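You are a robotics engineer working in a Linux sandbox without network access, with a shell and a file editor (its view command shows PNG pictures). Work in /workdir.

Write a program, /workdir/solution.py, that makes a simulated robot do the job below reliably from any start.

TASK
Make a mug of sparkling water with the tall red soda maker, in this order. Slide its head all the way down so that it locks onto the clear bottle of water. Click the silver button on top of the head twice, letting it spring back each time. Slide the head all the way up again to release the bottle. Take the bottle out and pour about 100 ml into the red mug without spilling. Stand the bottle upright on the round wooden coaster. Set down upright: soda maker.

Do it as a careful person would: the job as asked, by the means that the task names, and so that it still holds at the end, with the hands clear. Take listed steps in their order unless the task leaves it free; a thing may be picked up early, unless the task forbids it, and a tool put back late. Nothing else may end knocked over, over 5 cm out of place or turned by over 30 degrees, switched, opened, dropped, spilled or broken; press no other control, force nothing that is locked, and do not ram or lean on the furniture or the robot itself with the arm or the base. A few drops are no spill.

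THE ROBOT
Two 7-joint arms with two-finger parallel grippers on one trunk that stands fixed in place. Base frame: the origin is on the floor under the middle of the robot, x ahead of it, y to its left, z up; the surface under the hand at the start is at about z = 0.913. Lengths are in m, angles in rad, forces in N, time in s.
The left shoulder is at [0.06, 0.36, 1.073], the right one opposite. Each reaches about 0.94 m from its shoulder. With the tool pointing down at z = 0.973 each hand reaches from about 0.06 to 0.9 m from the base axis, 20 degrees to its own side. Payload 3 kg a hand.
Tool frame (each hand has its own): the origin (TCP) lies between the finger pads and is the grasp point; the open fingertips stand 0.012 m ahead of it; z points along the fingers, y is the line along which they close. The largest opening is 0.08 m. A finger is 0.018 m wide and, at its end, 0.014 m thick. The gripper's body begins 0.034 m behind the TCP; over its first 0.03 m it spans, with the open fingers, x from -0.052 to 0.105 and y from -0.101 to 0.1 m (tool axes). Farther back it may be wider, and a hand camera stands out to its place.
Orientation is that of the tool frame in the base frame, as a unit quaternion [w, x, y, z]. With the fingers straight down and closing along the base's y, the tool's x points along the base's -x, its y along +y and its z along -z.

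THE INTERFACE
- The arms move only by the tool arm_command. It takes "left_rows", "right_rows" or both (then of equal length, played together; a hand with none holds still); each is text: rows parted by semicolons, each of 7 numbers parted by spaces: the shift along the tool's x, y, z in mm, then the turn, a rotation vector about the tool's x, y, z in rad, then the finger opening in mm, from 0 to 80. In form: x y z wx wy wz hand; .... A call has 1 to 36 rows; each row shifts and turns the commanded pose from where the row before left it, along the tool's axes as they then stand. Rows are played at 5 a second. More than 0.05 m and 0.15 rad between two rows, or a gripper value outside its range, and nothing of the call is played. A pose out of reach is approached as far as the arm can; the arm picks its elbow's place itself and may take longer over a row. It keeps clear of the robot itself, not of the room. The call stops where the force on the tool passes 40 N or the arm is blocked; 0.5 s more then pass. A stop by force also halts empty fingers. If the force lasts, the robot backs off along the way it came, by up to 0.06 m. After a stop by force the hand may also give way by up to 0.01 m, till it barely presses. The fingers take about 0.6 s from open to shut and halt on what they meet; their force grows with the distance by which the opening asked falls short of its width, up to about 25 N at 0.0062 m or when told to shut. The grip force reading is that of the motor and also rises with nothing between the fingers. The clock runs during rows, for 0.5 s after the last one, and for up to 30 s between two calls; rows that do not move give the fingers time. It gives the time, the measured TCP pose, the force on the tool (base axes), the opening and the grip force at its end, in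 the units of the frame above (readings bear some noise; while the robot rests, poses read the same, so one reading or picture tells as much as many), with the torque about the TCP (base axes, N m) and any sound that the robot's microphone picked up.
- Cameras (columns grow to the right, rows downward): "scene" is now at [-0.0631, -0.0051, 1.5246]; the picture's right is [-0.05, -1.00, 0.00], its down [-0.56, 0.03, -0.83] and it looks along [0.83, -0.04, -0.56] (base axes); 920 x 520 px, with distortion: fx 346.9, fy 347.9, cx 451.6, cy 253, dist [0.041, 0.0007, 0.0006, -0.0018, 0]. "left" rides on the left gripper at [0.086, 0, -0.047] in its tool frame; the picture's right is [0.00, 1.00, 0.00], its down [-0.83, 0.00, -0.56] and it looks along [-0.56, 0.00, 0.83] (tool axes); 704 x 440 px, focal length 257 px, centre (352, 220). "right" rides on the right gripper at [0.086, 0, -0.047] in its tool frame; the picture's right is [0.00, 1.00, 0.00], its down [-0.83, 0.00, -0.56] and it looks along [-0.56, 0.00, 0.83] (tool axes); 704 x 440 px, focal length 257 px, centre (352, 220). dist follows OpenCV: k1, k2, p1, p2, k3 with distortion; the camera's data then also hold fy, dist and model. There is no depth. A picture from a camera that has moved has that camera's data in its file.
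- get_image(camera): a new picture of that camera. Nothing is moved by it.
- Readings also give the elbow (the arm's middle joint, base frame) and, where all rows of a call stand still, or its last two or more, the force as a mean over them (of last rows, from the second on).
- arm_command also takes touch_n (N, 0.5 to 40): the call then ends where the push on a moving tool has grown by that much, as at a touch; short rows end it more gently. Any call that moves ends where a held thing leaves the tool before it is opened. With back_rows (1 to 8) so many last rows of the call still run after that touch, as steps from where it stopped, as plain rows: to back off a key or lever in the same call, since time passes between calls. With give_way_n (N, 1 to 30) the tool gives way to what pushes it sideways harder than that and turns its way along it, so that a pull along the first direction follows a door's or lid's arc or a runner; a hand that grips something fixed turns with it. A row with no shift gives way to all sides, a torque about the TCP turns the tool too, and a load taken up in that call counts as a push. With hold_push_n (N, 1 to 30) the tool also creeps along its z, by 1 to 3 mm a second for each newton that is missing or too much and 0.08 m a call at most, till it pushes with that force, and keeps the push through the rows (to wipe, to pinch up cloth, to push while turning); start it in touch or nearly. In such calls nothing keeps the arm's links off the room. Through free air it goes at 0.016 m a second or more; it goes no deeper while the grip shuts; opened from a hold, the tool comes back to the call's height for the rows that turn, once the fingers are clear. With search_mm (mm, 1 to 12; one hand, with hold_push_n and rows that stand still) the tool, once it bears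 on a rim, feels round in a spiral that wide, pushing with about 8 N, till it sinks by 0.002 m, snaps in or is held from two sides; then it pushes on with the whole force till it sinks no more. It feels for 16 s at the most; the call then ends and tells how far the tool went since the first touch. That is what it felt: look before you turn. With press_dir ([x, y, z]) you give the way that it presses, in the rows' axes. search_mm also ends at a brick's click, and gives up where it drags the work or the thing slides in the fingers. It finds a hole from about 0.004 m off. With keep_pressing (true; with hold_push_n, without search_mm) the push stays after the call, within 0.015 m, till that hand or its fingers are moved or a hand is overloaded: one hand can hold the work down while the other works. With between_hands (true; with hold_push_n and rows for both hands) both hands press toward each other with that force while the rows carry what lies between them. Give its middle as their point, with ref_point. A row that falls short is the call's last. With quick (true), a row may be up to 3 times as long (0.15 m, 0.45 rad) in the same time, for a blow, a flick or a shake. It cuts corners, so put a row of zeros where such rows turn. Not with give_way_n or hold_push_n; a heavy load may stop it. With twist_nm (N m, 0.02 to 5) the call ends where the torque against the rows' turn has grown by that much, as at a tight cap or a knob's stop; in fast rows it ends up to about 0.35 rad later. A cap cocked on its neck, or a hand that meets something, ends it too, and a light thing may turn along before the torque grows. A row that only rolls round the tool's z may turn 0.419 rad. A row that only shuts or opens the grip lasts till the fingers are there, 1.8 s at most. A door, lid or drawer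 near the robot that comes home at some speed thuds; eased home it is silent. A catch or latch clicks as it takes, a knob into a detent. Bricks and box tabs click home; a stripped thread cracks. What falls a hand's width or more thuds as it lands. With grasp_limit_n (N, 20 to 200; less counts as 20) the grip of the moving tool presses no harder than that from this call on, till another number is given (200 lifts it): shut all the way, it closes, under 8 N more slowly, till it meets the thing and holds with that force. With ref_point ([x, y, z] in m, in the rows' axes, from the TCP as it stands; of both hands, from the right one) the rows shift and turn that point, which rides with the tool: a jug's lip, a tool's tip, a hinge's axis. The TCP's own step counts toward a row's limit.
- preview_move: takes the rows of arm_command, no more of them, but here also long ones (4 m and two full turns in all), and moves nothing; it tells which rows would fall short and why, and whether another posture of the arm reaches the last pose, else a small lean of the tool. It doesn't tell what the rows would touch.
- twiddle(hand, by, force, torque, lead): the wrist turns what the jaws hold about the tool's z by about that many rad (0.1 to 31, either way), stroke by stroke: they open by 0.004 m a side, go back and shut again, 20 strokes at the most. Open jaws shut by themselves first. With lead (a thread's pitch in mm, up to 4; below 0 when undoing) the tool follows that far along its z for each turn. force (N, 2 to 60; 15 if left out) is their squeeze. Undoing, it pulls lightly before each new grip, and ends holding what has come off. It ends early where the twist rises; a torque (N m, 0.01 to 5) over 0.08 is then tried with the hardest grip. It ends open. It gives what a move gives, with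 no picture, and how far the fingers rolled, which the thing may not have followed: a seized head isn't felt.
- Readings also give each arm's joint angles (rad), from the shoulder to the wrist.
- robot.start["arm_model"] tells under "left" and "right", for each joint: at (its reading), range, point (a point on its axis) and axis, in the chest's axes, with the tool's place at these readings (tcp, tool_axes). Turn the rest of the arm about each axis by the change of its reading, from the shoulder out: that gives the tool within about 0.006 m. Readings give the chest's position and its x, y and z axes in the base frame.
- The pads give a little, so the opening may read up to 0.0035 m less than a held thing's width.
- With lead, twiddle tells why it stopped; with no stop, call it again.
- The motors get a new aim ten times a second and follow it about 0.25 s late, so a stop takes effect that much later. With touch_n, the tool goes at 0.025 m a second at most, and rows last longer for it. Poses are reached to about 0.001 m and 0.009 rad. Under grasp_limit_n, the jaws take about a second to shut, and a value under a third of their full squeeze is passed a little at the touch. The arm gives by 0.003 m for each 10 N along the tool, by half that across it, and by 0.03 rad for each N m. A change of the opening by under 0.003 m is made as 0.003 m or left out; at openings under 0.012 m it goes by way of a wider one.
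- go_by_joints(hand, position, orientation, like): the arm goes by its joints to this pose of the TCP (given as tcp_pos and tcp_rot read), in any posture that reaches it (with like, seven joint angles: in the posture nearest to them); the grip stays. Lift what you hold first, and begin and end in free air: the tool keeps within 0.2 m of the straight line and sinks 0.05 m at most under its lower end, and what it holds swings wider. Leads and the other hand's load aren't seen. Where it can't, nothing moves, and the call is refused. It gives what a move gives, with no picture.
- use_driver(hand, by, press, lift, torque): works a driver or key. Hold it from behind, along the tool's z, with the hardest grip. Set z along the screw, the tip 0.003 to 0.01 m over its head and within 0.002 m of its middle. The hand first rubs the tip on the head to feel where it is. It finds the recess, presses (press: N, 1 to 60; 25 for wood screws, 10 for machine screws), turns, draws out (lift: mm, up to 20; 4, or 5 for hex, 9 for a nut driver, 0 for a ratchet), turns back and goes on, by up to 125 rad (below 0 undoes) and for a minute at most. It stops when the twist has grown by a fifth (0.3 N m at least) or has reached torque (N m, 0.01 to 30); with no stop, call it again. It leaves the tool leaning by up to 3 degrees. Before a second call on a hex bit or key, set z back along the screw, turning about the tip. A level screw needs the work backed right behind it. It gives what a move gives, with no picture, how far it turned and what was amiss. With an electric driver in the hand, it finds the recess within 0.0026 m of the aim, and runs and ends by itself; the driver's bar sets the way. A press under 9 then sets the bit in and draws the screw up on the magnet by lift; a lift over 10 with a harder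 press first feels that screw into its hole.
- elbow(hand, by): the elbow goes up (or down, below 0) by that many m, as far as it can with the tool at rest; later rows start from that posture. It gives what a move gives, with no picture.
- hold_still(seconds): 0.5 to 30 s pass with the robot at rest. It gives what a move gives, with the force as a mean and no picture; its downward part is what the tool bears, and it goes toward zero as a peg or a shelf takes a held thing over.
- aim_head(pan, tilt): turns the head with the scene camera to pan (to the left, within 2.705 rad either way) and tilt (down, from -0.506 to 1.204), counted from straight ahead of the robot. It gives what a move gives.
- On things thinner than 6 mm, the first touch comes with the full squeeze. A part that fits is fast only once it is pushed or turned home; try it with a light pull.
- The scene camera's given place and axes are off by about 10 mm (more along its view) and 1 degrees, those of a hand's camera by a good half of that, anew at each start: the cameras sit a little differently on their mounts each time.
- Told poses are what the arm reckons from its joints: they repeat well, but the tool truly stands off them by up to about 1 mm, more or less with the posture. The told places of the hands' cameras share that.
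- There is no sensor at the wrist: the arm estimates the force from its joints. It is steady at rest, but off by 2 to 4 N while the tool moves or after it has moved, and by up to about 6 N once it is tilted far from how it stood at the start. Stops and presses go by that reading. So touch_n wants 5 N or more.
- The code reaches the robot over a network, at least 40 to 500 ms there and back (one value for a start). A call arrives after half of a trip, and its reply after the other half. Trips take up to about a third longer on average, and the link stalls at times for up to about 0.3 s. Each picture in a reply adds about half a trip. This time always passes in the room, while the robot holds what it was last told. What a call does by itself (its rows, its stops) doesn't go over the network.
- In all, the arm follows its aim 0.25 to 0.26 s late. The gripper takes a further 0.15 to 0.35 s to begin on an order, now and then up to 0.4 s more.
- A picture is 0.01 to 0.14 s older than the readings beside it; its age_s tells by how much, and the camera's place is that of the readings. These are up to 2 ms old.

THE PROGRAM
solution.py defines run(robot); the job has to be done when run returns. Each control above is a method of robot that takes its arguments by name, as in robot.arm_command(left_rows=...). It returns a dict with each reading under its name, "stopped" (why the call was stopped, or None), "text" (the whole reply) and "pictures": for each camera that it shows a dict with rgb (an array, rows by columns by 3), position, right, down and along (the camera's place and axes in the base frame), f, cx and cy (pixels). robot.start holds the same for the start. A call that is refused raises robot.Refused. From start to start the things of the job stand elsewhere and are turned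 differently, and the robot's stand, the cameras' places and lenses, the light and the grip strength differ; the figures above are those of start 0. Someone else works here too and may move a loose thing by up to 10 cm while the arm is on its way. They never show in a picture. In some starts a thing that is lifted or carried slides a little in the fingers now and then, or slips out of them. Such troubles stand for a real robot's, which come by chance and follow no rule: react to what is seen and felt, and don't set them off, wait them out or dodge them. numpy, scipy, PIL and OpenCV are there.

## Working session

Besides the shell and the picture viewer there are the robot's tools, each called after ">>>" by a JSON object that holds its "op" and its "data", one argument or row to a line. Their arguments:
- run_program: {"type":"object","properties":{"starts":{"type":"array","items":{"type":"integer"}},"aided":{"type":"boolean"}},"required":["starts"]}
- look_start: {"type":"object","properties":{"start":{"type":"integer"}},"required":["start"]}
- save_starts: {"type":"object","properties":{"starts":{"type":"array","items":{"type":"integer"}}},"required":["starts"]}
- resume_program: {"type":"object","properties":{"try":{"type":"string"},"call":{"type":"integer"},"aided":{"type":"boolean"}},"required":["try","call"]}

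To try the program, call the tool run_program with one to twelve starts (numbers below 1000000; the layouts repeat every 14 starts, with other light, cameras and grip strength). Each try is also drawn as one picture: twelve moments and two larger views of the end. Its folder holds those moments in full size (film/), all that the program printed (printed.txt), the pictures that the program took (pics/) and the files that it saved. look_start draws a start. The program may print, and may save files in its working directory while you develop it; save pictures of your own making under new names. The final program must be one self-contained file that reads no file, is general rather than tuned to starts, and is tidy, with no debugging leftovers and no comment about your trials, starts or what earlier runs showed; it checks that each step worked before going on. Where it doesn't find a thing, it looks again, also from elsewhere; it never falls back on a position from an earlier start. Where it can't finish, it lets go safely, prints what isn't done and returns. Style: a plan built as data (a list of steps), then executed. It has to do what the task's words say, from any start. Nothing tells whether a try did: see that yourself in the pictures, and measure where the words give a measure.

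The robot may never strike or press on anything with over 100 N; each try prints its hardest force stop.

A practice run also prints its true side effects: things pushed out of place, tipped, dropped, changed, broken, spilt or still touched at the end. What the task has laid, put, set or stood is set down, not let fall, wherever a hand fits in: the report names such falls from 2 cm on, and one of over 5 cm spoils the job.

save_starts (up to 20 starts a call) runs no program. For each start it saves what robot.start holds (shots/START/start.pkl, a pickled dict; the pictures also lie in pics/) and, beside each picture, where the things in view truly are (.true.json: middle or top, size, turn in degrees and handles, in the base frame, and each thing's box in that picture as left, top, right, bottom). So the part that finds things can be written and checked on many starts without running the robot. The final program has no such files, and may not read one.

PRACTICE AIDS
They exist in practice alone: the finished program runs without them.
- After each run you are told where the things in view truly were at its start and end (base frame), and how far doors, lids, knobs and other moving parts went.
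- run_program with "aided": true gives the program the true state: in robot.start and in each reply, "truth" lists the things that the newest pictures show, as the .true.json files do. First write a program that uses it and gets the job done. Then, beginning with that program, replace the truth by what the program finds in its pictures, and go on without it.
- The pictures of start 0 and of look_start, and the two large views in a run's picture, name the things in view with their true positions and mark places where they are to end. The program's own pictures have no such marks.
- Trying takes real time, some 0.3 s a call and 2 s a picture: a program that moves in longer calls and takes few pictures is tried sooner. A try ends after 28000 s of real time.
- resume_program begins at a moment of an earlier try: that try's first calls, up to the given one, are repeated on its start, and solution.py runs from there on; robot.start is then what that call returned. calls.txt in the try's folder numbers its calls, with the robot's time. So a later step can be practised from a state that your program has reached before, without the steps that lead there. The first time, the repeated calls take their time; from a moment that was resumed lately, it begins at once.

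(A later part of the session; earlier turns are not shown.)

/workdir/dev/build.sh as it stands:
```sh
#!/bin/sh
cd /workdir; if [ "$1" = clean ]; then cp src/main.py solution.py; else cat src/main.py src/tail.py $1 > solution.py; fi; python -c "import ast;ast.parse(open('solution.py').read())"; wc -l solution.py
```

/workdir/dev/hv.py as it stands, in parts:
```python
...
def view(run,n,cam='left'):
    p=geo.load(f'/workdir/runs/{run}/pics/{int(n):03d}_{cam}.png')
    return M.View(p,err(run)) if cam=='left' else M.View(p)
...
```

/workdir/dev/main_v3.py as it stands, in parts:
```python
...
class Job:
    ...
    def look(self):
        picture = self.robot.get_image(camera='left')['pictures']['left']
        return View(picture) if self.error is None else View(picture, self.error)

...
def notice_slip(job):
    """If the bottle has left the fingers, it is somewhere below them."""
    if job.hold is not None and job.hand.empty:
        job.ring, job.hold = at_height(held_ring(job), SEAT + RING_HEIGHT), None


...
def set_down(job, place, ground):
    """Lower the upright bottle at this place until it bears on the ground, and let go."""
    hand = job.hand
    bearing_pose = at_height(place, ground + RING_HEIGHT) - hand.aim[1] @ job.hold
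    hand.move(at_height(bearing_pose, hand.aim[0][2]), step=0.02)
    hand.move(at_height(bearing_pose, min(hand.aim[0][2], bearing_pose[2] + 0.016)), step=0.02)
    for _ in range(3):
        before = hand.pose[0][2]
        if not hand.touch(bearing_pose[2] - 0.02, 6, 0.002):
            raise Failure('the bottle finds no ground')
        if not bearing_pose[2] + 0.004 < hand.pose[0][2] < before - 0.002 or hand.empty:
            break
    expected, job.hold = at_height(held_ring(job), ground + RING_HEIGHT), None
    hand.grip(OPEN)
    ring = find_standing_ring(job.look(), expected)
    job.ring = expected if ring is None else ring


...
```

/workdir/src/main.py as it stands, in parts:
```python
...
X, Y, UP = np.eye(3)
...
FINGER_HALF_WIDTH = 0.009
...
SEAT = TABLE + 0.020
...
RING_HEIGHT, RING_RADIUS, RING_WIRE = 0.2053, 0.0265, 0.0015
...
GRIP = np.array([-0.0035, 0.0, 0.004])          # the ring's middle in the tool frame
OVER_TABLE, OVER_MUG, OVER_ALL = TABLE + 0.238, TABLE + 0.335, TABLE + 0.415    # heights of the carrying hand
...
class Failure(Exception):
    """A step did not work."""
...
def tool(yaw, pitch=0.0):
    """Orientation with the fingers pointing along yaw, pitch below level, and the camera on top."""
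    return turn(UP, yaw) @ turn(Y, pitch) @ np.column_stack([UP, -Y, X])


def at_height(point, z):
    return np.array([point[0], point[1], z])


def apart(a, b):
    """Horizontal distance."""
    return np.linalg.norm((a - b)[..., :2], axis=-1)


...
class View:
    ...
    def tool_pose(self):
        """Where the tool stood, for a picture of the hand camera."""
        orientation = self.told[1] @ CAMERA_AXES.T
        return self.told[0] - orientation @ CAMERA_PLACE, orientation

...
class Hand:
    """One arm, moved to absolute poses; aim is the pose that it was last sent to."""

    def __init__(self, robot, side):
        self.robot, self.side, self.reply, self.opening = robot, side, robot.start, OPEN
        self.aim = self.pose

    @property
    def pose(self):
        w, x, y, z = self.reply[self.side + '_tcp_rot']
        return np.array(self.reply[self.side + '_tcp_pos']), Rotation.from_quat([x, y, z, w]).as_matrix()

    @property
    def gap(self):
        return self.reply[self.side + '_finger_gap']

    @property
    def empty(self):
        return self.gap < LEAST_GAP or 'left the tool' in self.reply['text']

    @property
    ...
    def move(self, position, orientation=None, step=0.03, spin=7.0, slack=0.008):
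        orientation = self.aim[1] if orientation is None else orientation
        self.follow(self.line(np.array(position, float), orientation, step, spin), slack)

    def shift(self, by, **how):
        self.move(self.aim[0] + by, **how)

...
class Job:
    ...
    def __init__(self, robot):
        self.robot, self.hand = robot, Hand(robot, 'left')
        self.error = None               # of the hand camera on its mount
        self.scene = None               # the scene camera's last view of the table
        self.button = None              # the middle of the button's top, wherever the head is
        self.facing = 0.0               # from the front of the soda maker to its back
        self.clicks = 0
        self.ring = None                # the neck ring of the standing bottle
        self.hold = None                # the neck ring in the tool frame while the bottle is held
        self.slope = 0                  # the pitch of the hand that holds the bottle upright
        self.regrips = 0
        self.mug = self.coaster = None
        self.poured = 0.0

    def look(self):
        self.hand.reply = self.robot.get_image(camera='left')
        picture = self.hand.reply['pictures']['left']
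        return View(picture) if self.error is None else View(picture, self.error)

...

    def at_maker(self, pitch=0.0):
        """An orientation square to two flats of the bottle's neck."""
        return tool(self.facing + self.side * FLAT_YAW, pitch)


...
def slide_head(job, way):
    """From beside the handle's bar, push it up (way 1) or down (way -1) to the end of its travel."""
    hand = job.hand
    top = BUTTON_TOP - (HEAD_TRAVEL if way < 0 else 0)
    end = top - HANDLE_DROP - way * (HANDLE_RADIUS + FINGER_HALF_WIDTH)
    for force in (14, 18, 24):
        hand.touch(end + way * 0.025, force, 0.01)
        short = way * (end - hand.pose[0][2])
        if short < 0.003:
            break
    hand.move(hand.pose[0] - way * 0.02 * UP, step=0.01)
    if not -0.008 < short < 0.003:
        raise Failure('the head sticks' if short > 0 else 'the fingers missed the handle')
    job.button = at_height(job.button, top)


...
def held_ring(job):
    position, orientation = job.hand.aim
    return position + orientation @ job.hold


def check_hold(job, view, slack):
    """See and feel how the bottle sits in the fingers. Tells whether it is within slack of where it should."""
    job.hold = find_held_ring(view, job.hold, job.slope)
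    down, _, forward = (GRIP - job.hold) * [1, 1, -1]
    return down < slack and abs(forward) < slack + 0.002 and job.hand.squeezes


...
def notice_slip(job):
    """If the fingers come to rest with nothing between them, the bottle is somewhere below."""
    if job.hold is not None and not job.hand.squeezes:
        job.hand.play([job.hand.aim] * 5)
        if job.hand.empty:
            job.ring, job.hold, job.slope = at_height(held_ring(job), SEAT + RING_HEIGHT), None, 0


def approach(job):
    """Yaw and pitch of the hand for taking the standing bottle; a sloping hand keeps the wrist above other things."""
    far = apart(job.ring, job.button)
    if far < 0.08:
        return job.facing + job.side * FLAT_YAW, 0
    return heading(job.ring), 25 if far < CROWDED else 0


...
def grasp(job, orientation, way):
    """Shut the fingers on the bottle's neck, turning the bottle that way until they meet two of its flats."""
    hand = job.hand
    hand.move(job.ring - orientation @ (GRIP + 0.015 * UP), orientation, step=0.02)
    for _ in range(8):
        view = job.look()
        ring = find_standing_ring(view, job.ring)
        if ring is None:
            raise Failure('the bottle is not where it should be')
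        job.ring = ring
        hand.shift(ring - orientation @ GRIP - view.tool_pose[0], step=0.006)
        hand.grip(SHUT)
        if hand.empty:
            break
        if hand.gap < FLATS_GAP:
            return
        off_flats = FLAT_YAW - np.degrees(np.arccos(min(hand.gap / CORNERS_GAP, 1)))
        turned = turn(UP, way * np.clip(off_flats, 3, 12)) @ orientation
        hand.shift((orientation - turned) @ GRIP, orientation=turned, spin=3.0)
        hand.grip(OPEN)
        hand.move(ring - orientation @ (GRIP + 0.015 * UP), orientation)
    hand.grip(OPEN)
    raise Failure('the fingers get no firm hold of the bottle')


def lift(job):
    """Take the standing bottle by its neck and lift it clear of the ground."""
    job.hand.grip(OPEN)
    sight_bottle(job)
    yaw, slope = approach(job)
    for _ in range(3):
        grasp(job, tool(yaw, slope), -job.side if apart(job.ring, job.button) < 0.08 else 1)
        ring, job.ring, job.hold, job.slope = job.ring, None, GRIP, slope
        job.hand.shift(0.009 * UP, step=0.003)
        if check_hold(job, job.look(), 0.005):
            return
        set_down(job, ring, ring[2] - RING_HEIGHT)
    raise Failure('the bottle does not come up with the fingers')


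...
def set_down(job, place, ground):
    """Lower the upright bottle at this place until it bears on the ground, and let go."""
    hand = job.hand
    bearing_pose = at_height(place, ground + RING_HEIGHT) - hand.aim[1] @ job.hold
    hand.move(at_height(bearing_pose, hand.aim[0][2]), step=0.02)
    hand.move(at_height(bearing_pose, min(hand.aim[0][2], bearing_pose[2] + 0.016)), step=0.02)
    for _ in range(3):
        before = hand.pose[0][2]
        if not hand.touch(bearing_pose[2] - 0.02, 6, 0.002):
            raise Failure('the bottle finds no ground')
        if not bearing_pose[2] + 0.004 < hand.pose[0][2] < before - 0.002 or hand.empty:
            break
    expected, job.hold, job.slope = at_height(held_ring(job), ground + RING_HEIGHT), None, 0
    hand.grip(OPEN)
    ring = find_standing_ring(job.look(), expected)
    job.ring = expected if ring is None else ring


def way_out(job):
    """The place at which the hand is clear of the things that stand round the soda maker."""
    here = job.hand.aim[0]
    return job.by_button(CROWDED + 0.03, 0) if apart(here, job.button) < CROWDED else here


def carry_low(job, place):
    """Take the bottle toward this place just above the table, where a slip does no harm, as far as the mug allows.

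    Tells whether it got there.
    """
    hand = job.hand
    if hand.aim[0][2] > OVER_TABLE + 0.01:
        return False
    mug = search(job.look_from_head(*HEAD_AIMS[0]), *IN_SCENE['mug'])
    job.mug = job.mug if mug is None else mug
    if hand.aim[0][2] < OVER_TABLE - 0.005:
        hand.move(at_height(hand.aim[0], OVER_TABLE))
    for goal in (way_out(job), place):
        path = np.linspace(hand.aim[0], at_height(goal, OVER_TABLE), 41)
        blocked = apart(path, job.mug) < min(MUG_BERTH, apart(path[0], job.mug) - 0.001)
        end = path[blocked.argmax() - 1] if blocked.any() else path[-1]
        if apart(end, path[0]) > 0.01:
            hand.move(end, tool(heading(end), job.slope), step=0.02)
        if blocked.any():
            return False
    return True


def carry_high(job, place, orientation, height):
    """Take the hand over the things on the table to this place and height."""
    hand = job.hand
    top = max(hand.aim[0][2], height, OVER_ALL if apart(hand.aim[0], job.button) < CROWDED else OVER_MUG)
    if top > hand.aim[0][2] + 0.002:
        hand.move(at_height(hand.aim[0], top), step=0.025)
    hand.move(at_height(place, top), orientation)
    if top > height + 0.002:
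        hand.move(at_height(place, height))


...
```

>>> {"op": "run_program", "data": {
  "starts": [15,17,26,18,22,14],
  "aided": true
}}

```text
start 15: the program ran to its end; ended at 18 s after 10 calls; force stops 0; side effects: none; picture: runs/028_start15/film.png
truly, at the start (base frame, m): soda maker head middle [0.786, -0.07, 1.266], slid to 0.0 (shut 0.0, open 0.083); soda maker button middle [0.78, -0.07, 1.297], slid to -0.0 (shut 0.0, open 0.004); soda maker bottle middle [0.78, -0.07, 1.043], turned -90.0 degrees; mug middle [0.295, -0.211, 0.961], turned -58.0 degrees; coaster middle [0.412, 0.222, 0.916], turned 157.0 degrees
truly, at the end (base frame, m): soda maker head middle [0.786, -0.07, 1.266], slid to 0.0 (shut 0.0, open 0.083); soda maker button middle [0.78, -0.07, 1.297], slid to -0.0 (shut 0.0, open 0.004); soda maker bottle middle [0.78, -0.07, 1.043], turned -90.0 degrees; mug middle [0.295, -0.211, 0.961], turned -58.0 degrees; coaster middle [0.412, 0.222, 0.916], turned 157.0 degrees; citrus press lever middle [0.822, 0.16, 1.316], turned to -75.0 degrees (shut -75.0, open 0.0); coffee mill hopper middle [0.81, -0.32, 1.171], turned -90.0 degrees; water pitcher middle [0.564, -0.187, 0.998], turned -110.0 degrees
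truly, parts that move: soda maker head slides from 0 (shut) to 83 (open) mm: 0 at the start, 0 to 0 on the way, 0 at the end; soda maker button slides from 0 (shut) to 4 (open) mm: -0 at the start, -0 to -0 on the way, -0 at the end; citrus press lever turns from -75 (shut) to 0 (open) degrees: -75 at the start, -75 to -75 on the way, -75 at the end
on.py", line 1073, in run
    try: _run(robot)
         ~~~~^^^^^^^
  File "solution.py", line 1043, in run
    if not attempt(job, step):
           ~~~~~~~^^^^^^^^^^^
  File "solution.py", line 1031, in attempt
    step.do(job)
    ~~~~~~~^^^^^
  File "solution.py", line 615, in find_maker
    calibrate(job)
    ~~~~~~~~~^^^^^
  File "solution.py", line 592, in calibrate
    gaps.append(job.hand.gap)
                ^^^^^^^^^^^^
  File "solution.py", line 461, in gap
    return self.reply[self.side + '_finger_gap']
           ~~~~~~~~~~^^^^^^^^^^^^^^^^^^^^^^^^^^^
KeyError: 'left_finger_gap'

start 17: the program ran to its end; ended at 16 s after 10 calls; force stops 0; side effects: none; picture: runs/028_start17/film.png
truly, at the start (base frame, m): soda maker head middle [0.786, 0.23, 1.266], slid to 0.0 (shut 0.0, open 0.083); soda maker button middle [0.78, 0.23, 1.297], slid to -0.0 (shut 0.0, open 0.004); soda maker bottle middle [0.78, 0.23, 1.043], turned -90.0 degrees; mug middle [0.392, 0.078, 0.961], turned 169.0 degrees; coaster middle [0.431, 0.328, 0.916], turned 172.0 degrees; mug middle [0.529, -0.393, 0.961], turned -130.0 degrees; coffee bean jar middle [0.62, -0.26, 0.973], turned -90.0 degrees; sponge middle [0.67, -0.4, 0.929]; coffee mill crank middle [0.81, -0.148, 1.038], turned to -0.0 degrees (shut 0.0, open 360.0); ground coffee glass middle [0.76, -0.23, 0.951], turned -90.0 degrees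; teaspoon middle [0.558, -0.17, 0.918], turned -82.0 degrees; coffee mill hopper middle [0.81, -0.02, 1.171], turned -90.0 degrees
truly, at the end (base frame, m): soda maker head middle [0.786, 0.23, 1.266], slid to 0.0 (shut 0.0, open 0.083); soda maker button middle [0.78, 0.23, 1.297], slid to -0.0 (shut 0.0, open 0.004); soda maker bottle middle [0.78, 0.23, 1.043], turned -90.0 degrees; mug middle [0.392, 0.078, 0.961], turned 169.0 degrees; coaster middle [0.431, 0.328, 0.916], turned 172.0 degrees; citrus press lever middle [0.822, 0.46, 1.316], turned to -75.0 degrees (shut -75.0, open 0.0); coffee mill hopper middle [0.81, -0.02, 1.171], turned -90.0 degrees; soda maker middle [0.83, 0.23, 1.113], turned -90.0 degrees; gas cylinder middle [0.904, 0.23, 1.088], turned -90.0 degrees; water pitcher middle [0.564, 0.113, 0.998], turned -110.0 degrees
truly, parts that move: soda maker head slides from 0 (shut) to 83 (open) mm: 0 at the start, 0 to 0 on the way, 0 at the end; soda maker button slides from 0 (shut) to 4 (open) mm: -0 at the start, -0 to -0 on the way, -0 at the end; coffee mill crank turns from 0 (shut) to 360 (open) degrees: -0 at the start, -0 to -0 on the way, -0 at the end; citrus press lever turns from -75 (shut) to 0 (open) degrees: -75 at the start, -75 to -75 on the way, -75 at the end
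on.py", line 1073, in run
    try: _run(robot)
         ~~~~^^^^^^^
  File "solution.py", line 1043, in run
    if not attempt(job, step):
           ~~~~~~~^^^^^^^^^^^
  File "solution.py", line 1031, in attempt
    step.do(job)
    ~~~~~~~^^^^^
  File "solution.py", line 615, in find_maker
    calibrate(job)
    ~~~~~~~~~^^^^^
  File "solution.py", line 592, in calibrate
    gaps.append(job.hand.gap)
                ^^^^^^^^^^^^
  File "solution.py", line 461, in gap
    return self.reply[self.side + '_finger_gap']
           ~~~~~~~~~~^^^^^^^^^^^^^^^^^^^^^^^^^^^
KeyError: 'left_finger_gap'

start 26: the program ran to its end; ended at 20 s after 10 calls; force stops 0; side effects: none; picture: runs/028_start26/film.png
truly, at the start (base frame, m): soda maker head middle [0.786, -0.17, 1.266], slid to 0.0 (shut 0.0, open 0.083); soda maker button middle [0.78, -0.17, 1.297], slid to -0.0 (shut 0.0, open 0.004); soda maker bottle middle [0.78, -0.17, 1.043], turned -90.0 degrees; mug middle [0.418, -0.091, 0.961], turned 0.0 degrees; coaster middle [0.368, 0.04, 0.916], turned 3.0 degrees; batter jug middle [0.541, 0.443, 0.973], turned -120.0 degrees; waffle iron lid middle [0.768, 0.36, 0.995], turned to -0.0 degrees (shut 0.0, open 100.0); waffle iron switch middle [0.634, 0.339, 0.935], turned to 0.0 degrees (shut 0.0, open 38.0); citrus press lever middle [0.822, 0.06, 1.316], turned to -75.0 degrees (shut -75.0, open 0.0); lemon half middle [0.54, 0.25, 0.931], turned -90.0 degrees; water filter tap middle [0.774, 0.63, 1.094], turned to -0.0 degrees (shut 0.0, open 38.0); waffle iron middle [0.772, 0.36, 0.945], turned -90.0 degrees; water glass middle [0.57, 0.6, 0.963], turned -90.0 degrees; orange half middle [0.56, 0.16, 0.931], turned -90.0 degrees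; filter tank middle [0.883, 0.63, 1.158], turned -90.0 degrees
truly, at the end (base frame, m): soda maker head middle [0.786, -0.17, 1.266], slid to 0.0 (shut 0.0, open 0.083); soda maker button middle [0.78, -0.17, 1.297], slid to -0.0 (shut 0.0, open 0.004); soda maker bottle middle [0.78, -0.17, 1.043], turned -90.0 degrees; mug middle [0.418, -0.091, 0.961], turned 0.0 degrees; coaster middle [0.368, 0.04, 0.916], turned 3.0 degrees; citrus press lever middle [0.822, 0.06, 1.316], turned to -75.0 degrees (shut -75.0, open 0.0); water pitcher middle [0.564, -0.287, 0.998], turned -110.0 degrees
truly, parts that move: soda maker head slides from 0 (shut) to 83 (open) mm: 0 at the start, 0 to 0 on the way, 0 at the end; soda maker button slides from 0 (shut) to 4 (open) mm: -0 at the start, -0 to -0 on the way, -0 at the end; waffle iron lid turns from 0 (shut) to 100 (open) degrees: -0 at the start, -0 to -0 on the way, -0 at the end; waffle iron switch turns from 0 (shut) to 38 (open) degrees: 0 at the start, 0 to 0 on the way, 0 at the end; citrus press lever turns from -75 (shut) to 0 (open) degrees: -75 at the start, -75 to -75 on the way, -75 at the end; water filter tap turns from 0 (shut) to 38 (open) degrees: -0 at the start, -0 to -0 on the way, -0 at the end
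on.py", line 1073, in run
    try: _run(robot)
         ~~~~^^^^^^^
  File "solution.py", line 1043, in run
    if not attempt(job, step):
           ~~~~~~~^^^^^^^^^^^
  File "solution.py", line 1031, in attempt
    step.do(job)
    ~~~~~~~^^^^^
  File "solution.py", line 615, in find_maker
    calibrate(job)
    ~~~~~~~~~^^^^^
  File "solution.py", line 592, in calibrate
    gaps.append(job.hand.gap)
                ^^^^^^^^^^^^
  File "solution.py", line 461, in gap
    return self.reply[self.side + '_finger_gap']
           ~~~~~~~~~~^^^^^^^^^^^^^^^^^^^^^^^^^^^
KeyError: 'left_finger_gap'

start 18: the program ran to its end; ended at 18 s after 10 calls; force stops 0; side effects: none; picture: runs/028_start18/film.png
truly, at the start (base frame, m): soda maker head middle [0.836, -0.02, 1.266], slid to 0.0 (shut 0.0, open 0.083); soda maker button middle [0.83, -0.02, 1.297], slid to -0.0 (shut 0.0, open 0.004); soda maker bottle middle [0.83, -0.02, 1.043], turned -90.0 degrees; mug middle [0.34, -0.337, 0.961], turned -67.0 degrees; coaster middle [0.363, 0.103, 0.916], turned -95.0 degrees
truly, at the end (base frame, m): soda maker head middle [0.836, -0.02, 1.266], slid to 0.0 (shut 0.0, open 0.083); soda maker button middle [0.83, -0.02, 1.297], slid to -0.0 (shut 0.0, open 0.004); soda maker bottle middle [0.83, -0.02, 1.043], turned -90.0 degrees; mug middle [0.34, -0.337, 0.961], turned -67.0 degrees; coaster middle [0.363, 0.103, 0.916], turned -95.0 degrees; water pitcher middle [0.614, -0.137, 0.998], turned -110.0 degrees
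truly, parts that move: soda maker head slides from 0 (shut) to 83 (open) mm: 0 at the start, 0 to 0 on the way, 0 at the end; soda maker button slides from 0 (shut) to 4 (open) mm: -0 at the start, -0 to -0 on the way, -0 at the end; citrus press lever turns from -75 (shut) to 0 (open) degrees: -75 at the start, -75 to -75 on the way, -75 at the end
on.py", line 1073, in run
    try: _run(robot)
         ~~~~^^^^^^^
  File "solution.py", line 1043, in run
    if not attempt(job, step):
           ~~~~~~~^^^^^^^^^^^
  File "solution.py", line 1031, in attempt
    step.do(job)
    ~~~~~~~^^^^^
  File "solution.py", line 615, in find_maker
    calibrate(job)
    ~~~~~~~~~^^^^^
  File "solution.py", line 592, in calibrate
    gaps.append(job.hand.gap)
                ^^^^^^^^^^^^
  File "solution.py", line 461, in gap
    return self.reply[self.side + '_finger_gap']
           ~~~~~~~~~~^^^^^^^^^^^^^^^^^^^^^^^^^^^
KeyError: 'left_finger_gap'

start 22: the program ran to its end; ended at 17 s after 10 calls; force stops 0; side effects: none; picture: runs/028_start22/film.png
truly, at the start (base frame, m): soda maker head middle [0.786, 0.03, 1.266], slid to 0.0 (shut 0.0, open 0.083); soda maker button middle [0.78, 0.03, 1.297], slid to -0.0 (shut 0.0, open 0.004); soda maker bottle middle [0.78, 0.03, 1.043], turned -90.0 degrees; mug middle [0.261, -0.131, 0.961], turned -75.0 degrees; coaster middle [0.301, 0.347, 0.916], turned 151.0 degrees; coffee mill hopper middle [0.81, -0.22, 1.171], turned -90.0 degrees; coffee mill crank middle [0.81, -0.348, 1.038], turned to -0.0 degrees (shut 0.0, open 360.0); coffee bean jar middle [0.62, -0.46, 0.973], turned -90.0 degrees; grounds cup middle [0.57, -0.25, 0.938], turned -90.0 degrees; teaspoon middle [0.558, -0.37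, 0.918], turned -82.0 degrees; ground coffee glass middle [0.76, -0.43, 0.951], turned -90.0 degrees; mug middle [0.529, -0.593, 0.961], turned -130.0 degrees; water pitcher middle [0.564, -0.087, 0.998], turned -110.0 degrees; coffee mill middle [0.83, -0.227, 1.029], turned -90.0 degrees
truly, at the end (base frame, m): soda maker head middle [0.786, 0.03, 1.266], slid to 0.0 (shut 0.0, open 0.083); soda maker button middle [0.78, 0.03, 1.297], slid to -0.0 (shut 0.0, open 0.004); soda maker bottle middle [0.78, 0.03, 1.043], turned -90.0 degrees; mug middle [0.261, -0.131, 0.961], turned -75.0 degrees; coaster middle [0.301, 0.347, 0.916], turned 151.0 degrees; citrus press lever middle [0.822, 0.26, 1.316], turned to -75.0 degrees (shut -75.0, open 0.0); water pitcher middle [0.564, -0.087, 0.998], turned -110.0 degrees
truly, parts that move: soda maker head slides from 0 (shut) to 83 (open) mm: 0 at the start, 0 to 0 on the way, 0 at the end; soda maker button slides from 0 (shut) to 4 (open) mm: -0 at the start, -0 to -0 on the way, -0 at the end; coffee mill crank turns from 0 (shut) to 360 (open) degrees: -0 at the start, -0 to -0 on the way, -0 at the end; citrus press lever turns from -75 (shut) to 0 (open) degrees: -75 at the start, -75 to -75 on the way, -75 at the end
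on.py", line 1073, in run
    try: _run(robot)
         ~~~~^^^^^^^
  File "solution.py", line 1043, in run
    if not attempt(job, step):
           ~~~~~~~^^^^^^^^^^^
  File "solution.py", line 1031, in attempt
    step.do(job)
    ~~~~~~~^^^^^
  File "solution.py", line 615, in find_maker
    calibrate(job)
    ~~~~~~~~~^^^^^
  File "solution.py", line 592, in calibrate
    gaps.append(job.hand.gap)
                ^^^^^^^^^^^^
  File "solution.py", line 461, in gap
    return self.reply[self.side + '_finger_gap']
           ~~~~~~~~~~^^^^^^^^^^^^^^^^^^^^^^^^^^^
KeyError: 'left_finger_gap'

start 14: the program ran to its end; ended at 18 s after 10 calls; force stops 0; side effects: none; picture: runs/028_start14/film.png
truly, at the start (base frame, m): soda maker head middle [0.786, -0.17, 1.266], slid to 0.0 (shut 0.0, open 0.083); soda maker button middle [0.78, -0.17, 1.297], slid to -0.0 (shut 0.0, open 0.004); soda maker bottle middle [0.78, -0.17, 1.043], turned -90.0 degrees; mug middle [0.342, -0.189, 0.961], turned -87.0 degrees; coaster middle [0.415, 0.179, 0.916], turned -32.0 degrees; batter jug middle [0.54, 0.444, 0.973], turned -120.0 degrees; waffle iron lid middle [0.768, 0.36, 0.995], turned to -0.0 degrees (shut 0.0, open 100.0); waffle iron switch middle [0.634, 0.339, 0.935], turned to 0.0 degrees (shut 0.0, open 38.0); citrus press lever middle [0.822, 0.06, 1.316], turned to -75.0 degrees (shut -75.0, open 0.0); lemon half middle [0.54, 0.25, 0.931], turned -90.0 degrees; water filter tap middle [0.774, 0.63, 1.094], turned to -0.0 degrees (shut 0.0, open 38.0); waffle iron middle [0.771, 0.36, 0.945], turned -90.0 degrees; water glass middle [0.57, 0.6, 0.963], turned -90.0 degrees; orange half middle [0.56, 0.16, 0.931], turned -90.0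 degrees; filter tank middle [0.883, 0.63, 1.158], turned -90.0 degrees
truly, at the end (base frame, m): soda maker head middle [0.786, -0.17, 1.266], slid to 0.0 (shut 0.0, open 0.083); soda maker button middle [0.78, -0.17, 1.297], slid to -0.0 (shut 0.0, open 0.004); soda maker bottle middle [0.78, -0.17, 1.043], turned -90.0 degrees; mug middle [0.342, -0.189, 0.961], turned -87.0 degrees; coaster middle [0.415, 0.179, 0.916], turned -32.0 degrees; water pitcher middle [0.564, -0.287, 0.998], turned -110.0 degrees; citrus press lever middle [0.822, 0.06, 1.316], turned to -75.0 degrees (shut -75.0, open 0.0)
truly, parts that move: soda maker head slides from 0 (shut) to 83 (open) mm: 0 at the start, 0 to 0 on the way, 0 at the end; soda maker button slides from 0 (shut) to 4 (open) mm: -0 at the start, -0 to -0 on the way, -0 at the end; waffle iron lid turns from 0 (shut) to 100 (open) degrees: -0 at the start, -0 to -0 on the way, -0 at the end; waffle iron switch turns from 0 (shut) to 38 (open) degrees: 0 at the start, 0 to 0 on the way, 0 at the end; citrus press lever turns from -75 (shut) to 0 (open) degrees: -75 at the start, -75 to -75 on the way, -75 at the end; water filter tap turns from 0 (shut) to 38 (open) degrees: -0 at the start, -0 to -0 on the way, -0 at the end
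on.py", line 1073, in run
    try: _run(robot)
         ~~~~^^^^^^^
  File "solution.py", line 1043, in run
    if not attempt(job, step):
           ~~~~~~~^^^^^^^^^^^
  File "solution.py", line 1031, in attempt
    step.do(job)
    ~~~~~~~^^^^^
  File "solution.py", line 615, in find_maker
    calibrate(job)
    ~~~~~~~~~^^^^^
  File "solution.py", line 592, in calibrate
    gaps.append(job.hand.gap)
                ^^^^^^^^^^^^
  File "solution.py", line 461, in gap
    return self.reply[self.side + '_finger_gap']
           ~~~~~~~~~~^^^^^^^^^^^^^^^^^^^^^^^^^^^
KeyError: 'left_finger_gap'
```

```bash
cd /workdir; python - <<'E'
p='/workdir/src/main.py'; s=open(p).read()
def rep(a,b,n=1):
    global s
    assert s.count(a)==n,(a,s.count(a)); s=s.replace(a,b)
rep("""        self.hand.reply = self.robot.get_image(camera='left')
        picture = self.hand.reply['pictures']['left']
""","""        picture = self.robot.get_image(camera='left')['pictures']['left']
""")
rep("""    if hand.aim[0][2] < OVER_TABLE - 0.005:
        hand.move(at_height(hand.aim[0], OVER_TABLE))
""","""    rise(job, OVER_TABLE)
""")
rep("""    if top > hand.aim[0][2] + 0.002:
        hand.move(at_height(hand.aim[0], top), step=0.025)
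""","""    rise(job, top)
""")
rep('''def way_out(job):''','''def rise(job, height):
    """Go straight up to this height and feel that the bottle, if it was held, has come along."""
    job.hand.move(at_height(job.hand.aim[0], height), step=0.025)
    if job.hold is not None and not job.hand.squeezes:
        raise Failure('the fingers have lost their hold')


def way_out(job):''')
open(p,'w').write(s)
E
dev/build.sh dev/h_drop.py
```

```text
1105 solution.py
```

>>> {"op": "run_program", "data": {
  "starts": [15,17],
  "aided": true
}}

```text
start 15: the program ran to its end; ended at 340 s after 259 calls; force stops 0; side effects: none; picture: runs/029_start15/film.png
truly, at the start (base frame, m): soda maker head middle [0.786, -0.07, 1.266], slid to 0.0 (shut 0.0, open 0.083); soda maker button middle [0.78, -0.07, 1.297], slid to -0.0 (shut 0.0, open 0.004); soda maker bottle middle [0.78, -0.07, 1.043], turned -90.0 degrees; mug middle [0.295, -0.211, 0.961], turned -58.0 degrees; coaster middle [0.412, 0.222, 0.916], turned 157.0 degrees
truly, at the end (base frame, m): soda maker head middle [0.786, -0.07, 1.266], slid to 0.0002 (shut 0.0, open 0.083); soda maker button middle [0.78, -0.07, 1.297], slid to -0.0 (shut 0.0, open 0.004); soda maker bottle middle [0.669, -0.07, 1.023], turned 90.0 degrees; mug middle [0.295, -0.211, 0.961], turned -58.0 degrees; coaster middle [0.412, 0.222, 0.916], turned 157.0 degrees; citrus press lever middle [0.822, 0.16, 1.316], turned to -75.0 degrees (shut -75.0, open 0.0); water pitcher middle [0.564, -0.187, 0.998], turned -110.0 degrees; coffee mill hopper middle [0.81, -0.32, 1.171], turned -90.0 degrees; press glass middle [0.56, 0.06, 0.956], turned -90.0 degrees; soda maker middle [0.83, -0.07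, 1.113], turned -90.0 degrees
truly, parts that move: soda maker head slides from 0 (shut) to 83 (open) mm: 0 at the start, 0 to 83 on the way, 0.2 at the end; soda maker button slides from 0 (shut) to 4 (open) mm: -0 at the start, -0 to 3.4 on the way, -0 at the end; citrus press lever turns from -75 (shut) to 0 (open) degrees: -75 at the start, -75 to -75 on the way, -75 at the end; coffee mill crank turns from 0 (shut) to 360 (open) degrees: -0 at the start, -0 to -0 on the way, -0 at the end
Trouble with "take the bottle out": the arm was stopped: test drop at 0.11.
Trouble with "take the bottle out": the fingers get no firm hold of the bottle.
Trouble with "take the bottle out": the fingers get no firm hold of the bottle.
Trouble with "take the bottle out": the fingers get no firm hold of the bottle.
Not done: take the bottle out; pour about 100 ml into the mug; stand the bottle on the coaster; take the hand away and see that the soda maker stands upright.

start 17: the program ran to its end; ended at 233 s after 173 calls; force stops 0; side effects: none; picture: runs/029_start17/film.png
truly, at the start (base frame, m): soda maker head middle [0.786, 0.23, 1.266], slid to 0.0 (shut 0.0, open 0.083); soda maker button middle [0.78, 0.23, 1.297], slid to -0.0 (shut 0.0, open 0.004); soda maker bottle middle [0.78, 0.23, 1.043], turned -90.0 degrees; mug middle [0.392, 0.078, 0.961], turned 169.0 degrees; coaster middle [0.431, 0.328, 0.916], turned 172.0 degrees; mug middle [0.529, -0.393, 0.961], turned -130.0 degrees; coffee bean jar middle [0.62, -0.26, 0.973], turned -90.0 degrees; sponge middle [0.67, -0.4, 0.929]; coffee mill crank middle [0.81, -0.148, 1.038], turned to -0.0 degrees (shut 0.0, open 360.0); ground coffee glass middle [0.76, -0.23, 0.951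], turned -90.0 degrees; teaspoon middle [0.558, -0.17, 0.918], turned -82.0 degrees; coffee mill hopper middle [0.81, -0.02, 1.171], turned -90.0 degrees
truly, at the end (base frame, m): soda maker head middle [0.786, 0.23, 1.266], slid to 0.0 (shut 0.0, open 0.083); soda maker button middle [0.78, 0.23, 1.297], slid to -0.0 (shut 0.0, open 0.004); soda maker bottle middle [0.434, 0.329, 1.029], turned -5.0 degrees; mug middle [0.392, 0.078, 0.961], turned 169.0 degrees; coaster middle [0.431, 0.328, 0.916], turned 172.0 degrees; citrus press lever middle [0.822, 0.46, 1.316], turned to -75.0 degrees (shut -75.0, open 0.0); press glass middle [0.56, 0.36, 0.956], turned -90.0 degrees
truly, parts that move: soda maker head slides from 0 (shut) to 83 (open) mm: 0 at the start, 0 to 83 on the way, 0 at the end; soda maker button slides from 0 (shut) to 4 (open) mm: -0 at the start, -0 to 3.7 on the way, -0 at the end; coffee mill crank turns from 0 (shut) to 360 (open) degrees: -0 at the start, -0 to -0 on the way, -0 at the end; citrus press lever turns from -75 (shut) to 0 (open) degrees: -75 at the start, -75 to -75 on the way, -75 at the end
Trouble with "pour about 100 ml into the mug": the arm was stopped: test drop at 0.2.
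The mug holds about 96 ml.
Done.
```

```bash
cd /workdir/runs; for r in 029_start15 029_start17; do echo == $r; sed -n '/TEST DROP/,$p' $r/log.txt | cut -c1-150 | sed 's/take_bottle>pick_up>//; s/pour>pick_up>//' | head -48; done
```

```text
== 029_start15
TEST DROP 1 0.11 [ 0.64  -0.069  1.151] 0.0
90.6 notice_slip>_dplay [0.6401, -0.0694, 1.1508] F [1.0, -0.0, -1.0] 0.0 32.7 
92.5 find_maker_again>withdraw>_dplay [0.5349, -0.1022, 1.1511] F [-0.0, -0.0, -2.0] 0.0 33.2 
94.4 find_maker_again>withdraw>_dplay [0.5362, -0.1028, 1.3287] F [1.0, -0.0, -2.0] 0.0 33.0 
95.8 find_maker_again>find_maker>_dplay [0.5, -0.0693, 1.4014] F [-1.0, 0.0, -2.0] 0.0 33.1 
    find_button [0.7791, -0.0702, 1.301] 0.2s 
98.2 find_maker_again>find_maker>sight_maker>_dplay [0.6547, -0.0691, 1.335] F [-0.0, 1.0, -0.0] 0.0 33.2 
    find_button [0.7792, -0.0706, 1.301] 0.0s 
    find_facing 0.0 0.1s 
99.4 take_bottle>survey>carry_high>rise>_dplay [0.6546, -0.0694, 1.3347] F [-0.0, 0.0, -1.0] 0.0 33.6 
100.7 take_bottle>survey>carry_high>_dplay [0.6401, -0.0704, 1.3353] F [-1.0, 0.0, -2.0] 0.0 32.7 
101.6 take_bottle>survey>carry_high>_dplay [0.6402, -0.0704, 1.3277] F [0.0, 1.0, -1.0] 0.0 33.2 
105.2 take_bottle>_dplay [0.6394, -0.0712, 1.2018] F [-0.0, -1.0, -1.0] 0.0799 0.0 
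106.0 lift>grip>_dplay [0.64, -0.071, 1.2011] F [-0.0, -1.0, -1.0] 0.0799 0.0 
107.9 lift>sight_bottle>_dplay [0.5518, -0.0542, 1.185] F [-1.0, -2.0, 0.0] 0.0799 0.0 
    find_bottle [0.663, -0.0685, 1.1243] 1.5s 
110.8 lift>sight_bottle>_dplay [0.5718, -0.0552, 1.1716] F [-1.0, -2.0, 0.0] 0.0799 0.0 
    find_bottle [0.663, -0.0685, 1.1243] 1.3s 
114.1 lift>grasp>_dplay [0.6476, -0.0667, 1.136] F [-1.0, -0.0, 0.0] 0.0799 0.0 
    find_standing_ring [0.665, -0.0685, 1.1183] 0.2s 
116.0 lift>grasp>_dplay [0.6637, -0.068, 1.1238] F [-1.0, 0.0, -0.0] 0.0799 0.0 
118.0 lift>grasp>grip>_dplay [0.6637, -0.068, 1.1234] F [-1.0, 0.0, -0.0] 0.0521 42.2 
119.5 lift>grasp>_dplay [0.6632, -0.0676, 1.1236] F [-2.0, -1.0, 0.0] 0.0521 42.4 
120.8 lift>grasp>grip>_dplay [0.6635, -0.0685, 1.1227] F [-1.0, 0.0, -0.0] 0.0799 0.0 
121.8 lift>grasp>_dplay [0.6495, -0.0662, 1.129] F [-1.0, -1.0, -1.0] 0.0799 0.0 
    find_standing_ring [0.665, -0.0665, 1.1183] 0.2s 
123.5 lift>grasp>_dplay [0.6643, -0.0666, 1.1236] F [-1.0, -1.0, 0.0] 0.0799 0.1 
125.5 lift>grasp>grip>_dplay [0.6642, -0.0666, 1.1235] F [0.0, -1.0, 0.0] 0.0509 42.5 
126.6 lift>grasp>_dplay [0.6642, -0.0664, 1.1235] F [-0.0, -0.0, 1.0] 0.0509 42.5 
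127.9 lift>grasp>grip>_dplay [0.6642, -0.0663, 1.1236] F [-1.0, 0.0, 1.0] 0.0799 0.1 
128.9 lift>grasp>_dplay [0.6494, -0.0646, 1.1286] F [1.0, -0.0, 1.0] 0.0799 0.3 
    find_standing_ring [0.665, -0.0665, 1.1183] 0.2s 
130.7 lift>grasp>_dplay [0.6635, -0.0658, 1.1238] F [-2.0, -1.0, -0.0] 0.0799 0.0 
132.6 lift>grasp>grip>_dplay [0.6633, -0.066, 1.1235] F [-2.0, 0.0, 0.0] 0.0509 43.1 
133.7 lift>grasp>_dplay [0.6634, -0.0659, 1.1235] F [-0.0, -2.0, -1.0] 0.0509 42.8 
134.9 lift>grasp>grip>_dplay [0.6635, -0.066, 1.1235] F [-1.0, -1.0, -1.0] 0.0797 0.0 
136.1 lift>grasp>_dplay [0.65, -0.0648, 1.1286] F [-1.0, -1.0, 1.0] 0.0797 0.1 
    find_standing_ring [0.664, -0.0665, 1.1183] 0.2s 
137.8 lift>grasp>_dplay [0.663, -0.0662, 1.1233] F [-2.0, -1.0, 0.0] 0.0797 0.2 
139.6 lift>grasp>grip>_dplay [0.6627, -0.0669, 1.1238] F [-1.0, 1.0, 3.0] 0.0511 42.4 
140.7 lift>grasp>_dplay [0.6635, -0.0664, 1.1238] F [2.0, 2.0, 2.0] 0.0509 41.8 
142.1 lift>grasp>grip>_dplay [0.6625, -0.0664, 1.1228] F [-1.0, -1.0, 0.0] 0.0799 0.1 
143.2 lift>grasp>_dplay [0.6487, -0.0646, 1.1292] F [-1.0, -1.0, -0.0] 0.0799 0.1 
    find_standing_ring [0.666, -0.0665, 1.1183] 0.2s 
145.0 lift>grasp>_dplay [0.6637, -0.066, 1.1235] F [-1.0, -0.0, -0.0] 0.0799 0.1 
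146.8 lift>grasp>grip>_dplay [0.6637, -0.0659, 1.1237] F [-0.0, 0.0, 1.0] 0.0518 42.2 
148.0 lift>grasp>_dplay [0.6644, -0.0664, 1.124] F [1.0, 1.0, 0.0] 0.0516 41.7 
149.3 lift>grasp>grip>_dplay [0.6643, -0.0666, 1.1241] F [0.0, 1.0, -0.0] 0.0797 0.0 
== 029_start17
TEST DROP 3 0.2 [0.506 0.228 1.152] 0.0
88.3 notice_slip>_dplay [0.5059, 0.2279, 1.1516] F [6.0, 1.0, 1.0] 0.0 32.9 
89.9 lift>grip>_dplay [0.5059, 0.2279, 1.1516] F [6.0, 1.0, 1.0] 0.0799 0.1 
91.5 lift>sight_bottle>_dplay [0.4351, 0.1744, 1.1857] F [4.0, 0.0, -0.0] 0.0799 0.1 
    find_bottle [0.559, 0.2284, 1.1383] 1.6s 
94.5 lift>sight_bottle>_dplay [0.4743, 0.1891, 1.1859] F [3.0, -0.0, 2.0] 0.0799 0.0 
    find_bottle [0.563, 0.2284, 1.1243] 1.5s 
97.1 lift>sight_bottle>_dplay [0.4784, 0.191, 1.2124] F [4.0, -1.0, -1.0] 0.0799 0.1 
    find_bottle [0.563, 0.2284, 1.1243] 1.4s 
100.5 lift>grasp>_dplay [0.5496, 0.2213, 1.1359] F [4.0, 0.0, 2.0] 0.0799 0.1 
    find_standing_ring [0.564, 0.2294, 1.1183] 0.2s 
102.2 lift>grasp>_dplay [0.5617, 0.2294, 1.1232] F [4.0, -0.0, 2.0] 0.0799 0.0 
103.9 lift>grasp>grip>_dplay [0.5624, 0.2299, 1.1238] F [3.0, 0.0, 2.0] 0.0508 43.0 
104.9 lift>grasp>_dplay [0.562, 0.2294, 1.1238] F [5.0, 1.0, 1.0] 0.0508 42.8 
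106.1 lift>grasp>grip>_dplay [0.562, 0.2294, 1.1239] F [5.0, 0.0, 1.0] 0.0796 0.0 
106.9 lift>grasp>_dplay [0.5505, 0.2227, 1.1292] F [5.0, 0.0, 1.0] 0.0796 0.0 
    find_standing_ring [0.566, 0.2284, 1.1183] 0.2s 
108.4 lift>grasp>_dplay [0.5642, 0.2277, 1.1233] F [4.0, 0.0, 1.0] 0.0796 0.0 
110.1 lift>grasp>grip>_dplay [0.5642, 0.2274, 1.1237] F [5.0, -0.0, 1.0] 0.0511 43.4 
111.1 lift>grasp>_dplay [0.5642, 0.2278, 1.1237] F [5.0, 1.0, 1.0] 0.0511 43.0 
112.3 lift>grasp>grip>_dplay [0.5642, 0.2275, 1.1237] F [4.0, 0.0, 1.0] 0.0799 0.0 
113.1 lift>grasp>_dplay [0.5518, 0.2215, 1.1294] F [4.0, 1.0, 1.0] 0.0799 0.1 
    find_standing_ring [0.566, 0.2274, 1.1183] 0.2s 
114.6 lift>grasp>_dplay [0.5648, 0.2273, 1.1226] F [3.0, -1.0, 0.0] 0.0799 0.1 
116.3 lift>grasp>grip>_dplay [0.5647, 0.2273, 1.123] F [3.0, -1.0, 0.0] 0.0518 42.8 
117.5 lift>grasp>_dplay [0.5645, 0.227, 1.1229] F [4.0, 2.0, 4.0] 0.0518 42.8 
118.7 lift>grasp>grip>_dplay [0.5645, 0.2269, 1.1229] F [5.0, 1.0, 1.0] 0.0796 0.0 
119.7 lift>grasp>_dplay [0.5527, 0.2199, 1.1296] F [5.0, 1.0, 0.0] 0.0796 0.1 
    find_standing_ring [0.566, 0.2264, 1.1183] 0.2s 
121.3 lift>grasp>_dplay [0.5637, 0.2265, 1.1225] F [5.0, -1.0, 2.0] 0.0796 0.0 
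123.0 lift>grasp>grip>_dplay [0.5639, 0.2266, 1.1229] F [5.0, -1.0, 2.0] 0.0518 43.3 
124.2 lift>grasp>_dplay [0.5637, 0.2258, 1.1229] F [5.0, -1.0, 2.0] 0.0518 43.0 
125.6 lift>grasp>grip>_dplay [0.564, 0.2258, 1.1229] F [5.0, 0.0, 1.0] 0.0799 0.0 
126.6 lift>grasp>_dplay [0.5523, 0.2189, 1.13] F [4.0, 0.0, 1.0] 0.0799 0.0 
    find_standing_ring [0.566, 0.2264, 1.1183] 0.2s 
128.1 lift>grasp>_dplay [0.5643, 0.2267, 1.1226] F [3.0, -0.0, 0.0] 0.0799 0.0 
129.8 lift>grasp>grip>_dplay [0.5644, 0.2258, 1.1235] F [4.0, -1.0, 0.0] 0.0511 42.2 
130.9 lift>grasp>_dplay [0.5641, 0.2249, 1.1237] F [4.0, -1.0, 4.0] 0.0511 41.6 
132.1 lift>grasp>grip>_dplay [0.5639, 0.2261, 1.1223] F [5.0, -0.0, 2.0] 0.0799 0.1 
132.8 lift>grasp>_dplay [0.5527, 0.219, 1.1291] F [5.0, 0.0, 1.0] 0.0799 0.1 
    find_standing_ring [0.563, 0.2254, 1.1183] 0.2s 
134.2 lift>grasp>_dplay [0.5612, 0.2252, 1.1238] F [4.0, 0.0, 2.0] 0.0799 0.1 
135.9 lift>grasp>grip>_dplay [0.5611, 0.2257, 1.1234] F [4.0, 0.0, 2.0] 0.05 42.5 
137.1 lift>_dplay [0.5606, 0.2251, 1.1323] F [5.0, -1.0, -5.0] 0.05 41.9 
    find_held_ring [-0.0055, 0.0, 0.005] 0.2s 
    find_free_spot [0.35, 0.21, 0.913] 0.0s 
139.8 set_aside>carry_low>rise>_dplay [0.5615, 0.2255, 1.1508] F [4.0, -0.0, -5.0] 0.05 42.5 
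141.8 set_aside>carry_low>_dplay [0.4301, 0.2256, 1.1513] F [4.0, 1.0, -4.0] 0.05 42.2 
```

```bash
cd /workdir; python - <<'E'
p='/workdir/src/main.py'; s=open(p).read()
def rep(a,b,n=1):
    global s
    assert s.count(a)==n,(a,s.count(a)); s=s.replace(a,b)
rep('''    def at_maker(self, pitch=0.0):''','''    @property
    def grip(self):
        """Where the ring belongs in the tool frame; sloping fingers hold higher, clear of the bottle's shoulder."""
        return GRIP - FINGER_HALF_WIDTH * np.sin(np.radians(self.slope)) * X

    def at_maker(self, pitch=0.0):''')
rep("self.slope = 0                  # the pitch of the hand that holds the bottle upright","self.slope = 0                  # the pitch at which the hand takes the upright bottle")
rep("down, _, forward = (GRIP - job.hold)","down, _, forward = (job.grip - job.hold)")
rep("job.ring, job.hold, job.slope = at_height(held_ring(job), SEAT + RING_HEIGHT), None, 0","job.ring, job.hold = at_height(held_ring(job), SEAT + RING_HEIGHT), None")
rep("expected, job.hold, job.slope = at_height(held_ring(job), ground + RING_HEIGHT), None, 0","expected, job.hold = at_height(held_ring(job), ground + RING_HEIGHT), None")
rep("""    hand = job.hand
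    hand.move(job.ring - orientation @ (GRIP + 0.015 * UP), orientation, step=0.02)
""","""    hand, grip = job.hand, job.grip
    hand.move(job.ring - orientation @ (grip + 0.015 * UP), orientation, step=0.02)
""")
rep("hand.shift(ring - orientation @ GRIP - view.tool_pose[0]","hand.shift(ring - orientation @ grip - view.tool_pose[0]")
rep("hand.shift((orientation - turned) @ GRIP,","hand.shift((orientation - turned) @ grip,")
rep("hand.move(ring - orientation @ (GRIP + 0.015 * UP), orientation)","hand.move(ring - orientation @ (grip + 0.015 * UP), orientation)")
rep("""    yaw, slope = approach(job)
    for _ in range(3):
        grasp(job, tool(yaw, slope), -job.side if apart(job.ring, job.button) < 0.08 else 1)
        ring, job.ring, job.hold, job.slope = job.ring, None, GRIP, slope
""","""    yaw, job.slope = approach(job)
    for _ in range(3):
        grasp(job, tool(yaw, job.slope), -job.side if apart(job.ring, job.button) < 0.08 else 1)
        ring, job.ring, job.hold = job.ring, None, job.grip
""")
open(p,'w').write(s)
E
dev/build.sh dev/h_drop.py; sed -n '/TEST DROP/,$p' runs/029_start17/log.txt | cut -c1-150 | sed 's/take_bottle>pick_up>//; s/pour>pick_up>//; s/>_dplay//' | sed -n '48,80p'
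```

```text
1110 solution.py
141.8 set_aside>carry_low [0.4301, 0.2256, 1.1513] F [4.0, 1.0, -4.0] 0.05 42.2 
143.4 set_aside>carry_low [0.3502, 0.2096, 1.1514] F [4.0, 0.0, -2.0] 0.05 41.9 
144.2 set_aside>set_down [0.3496, 0.2075, 1.1514] F [4.0, 1.0, -2.0] 0.05 42.0 
145.0 set_aside>set_down [0.35, 0.208, 1.1422] F [4.0, 0.0, -2.0] 0.05 42.1 
148.1 set_aside>set_down>touch [0.3491, 0.2079, 1.1236] F [5.0, 1.0, -3.0] 0.05 41.5 ['stopped in row 12 (left hand): the force on
149.1 set_aside>set_down>grip [0.3492, 0.2078, 1.1237] F [5.0, 1.0, 2.0] 0.0799 0.1 
    find_standing_ring [0.3492, 0.2098, 1.1183] 0.2s 
150.2 lift>grip [0.3492, 0.2078, 1.1236] F [5.0, 1.0, 2.0] 0.0799 0.1 
152.1 lift>sight_bottle [0.2982, 0.1186, 1.1219] F [5.0, 2.0, 2.0] 0.0799 0.1 
    find_bottle [0.3492, 0.2118, 1.1183] 1.5s 
155.3 lift>grasp [0.3406, 0.1929, 1.1219] F [5.0, 0.0, 1.0] 0.0799 0.2 
    find_standing_ring [0.3492, 0.2108, 1.1183] 0.2s 
156.9 lift>grasp [0.347, 0.2077, 1.1217] F [5.0, 0.0, 2.0] 0.0799 0.1 
158.6 lift>grasp>grip [0.3471, 0.2077, 1.1218] F [5.0, 0.0, 2.0] 0.0497 43.3 
159.8 lift [0.3472, 0.2081, 1.1309] F [5.0, 0.0, -4.0] 0.0497 43.1 
    find_held_ring [-0.0025, 0.0, 0.004] 0.2s 
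162.5 pour>carry_low>rise [0.3473, 0.2081, 1.1513] F [5.0, 2.0, -4.0] 0.0497 43.8 
163.3 pour>carry_low [0.3455, 0.196, 1.1513] F [5.0, 2.0, -4.0] 0.0497 43.0 
    find_held_ring [-0.0035, 0.0, 0.004] 0.2s 
165.3 pour>carry_high>rise [0.346, 0.1964, 1.2624] F [5.0, 1.0, -4.0] 0.0497 43.3 
167.3 pour>carry_high [0.3411, 0.1606, 1.2618] F [6.0, 1.0, -4.0] 0.0497 43.0 
    find_held_ring [-0.0025, 0.0, 0.004] 0.2s 
171.2 pour>fill_mug [0.3215, 0.0929, 1.2365] F [5.0, 0.0, -3.0] 0.0497 42.7 
    follow_mug [0.4084, 0.0744, 1.0072] 0.0s 
    find_held_ring [-0.0045, 0.0, 0.004] 0.2s 
173.4 pour>fill_mug [0.3617, 0.0945, 1.1515] F [5.0, 0.0, -4.0] 0.0497 42.8 
    follow_mug [0.4081, 0.0749, 1.0072] 0.0s 
    find_held_ring [-0.0035, 0.0, 0.004] 0.2s 
175.8 pour>fill_mug [0.3854, 0.1027, 1.0923] F [4.0, 0.0, -3.0] 0.0497 42.6 
180.2 pour>fill_mug>dose [0.3863, 0.1016, 1.0926] F [5.0, 0.0, -3.0] 0.0497 43.2 
    dose None 0.0s 80.0
    follow_mug [0.408, 0.0753, 1.0075] 0.0s 
    water_in_mug 0.0 0.0s 
```

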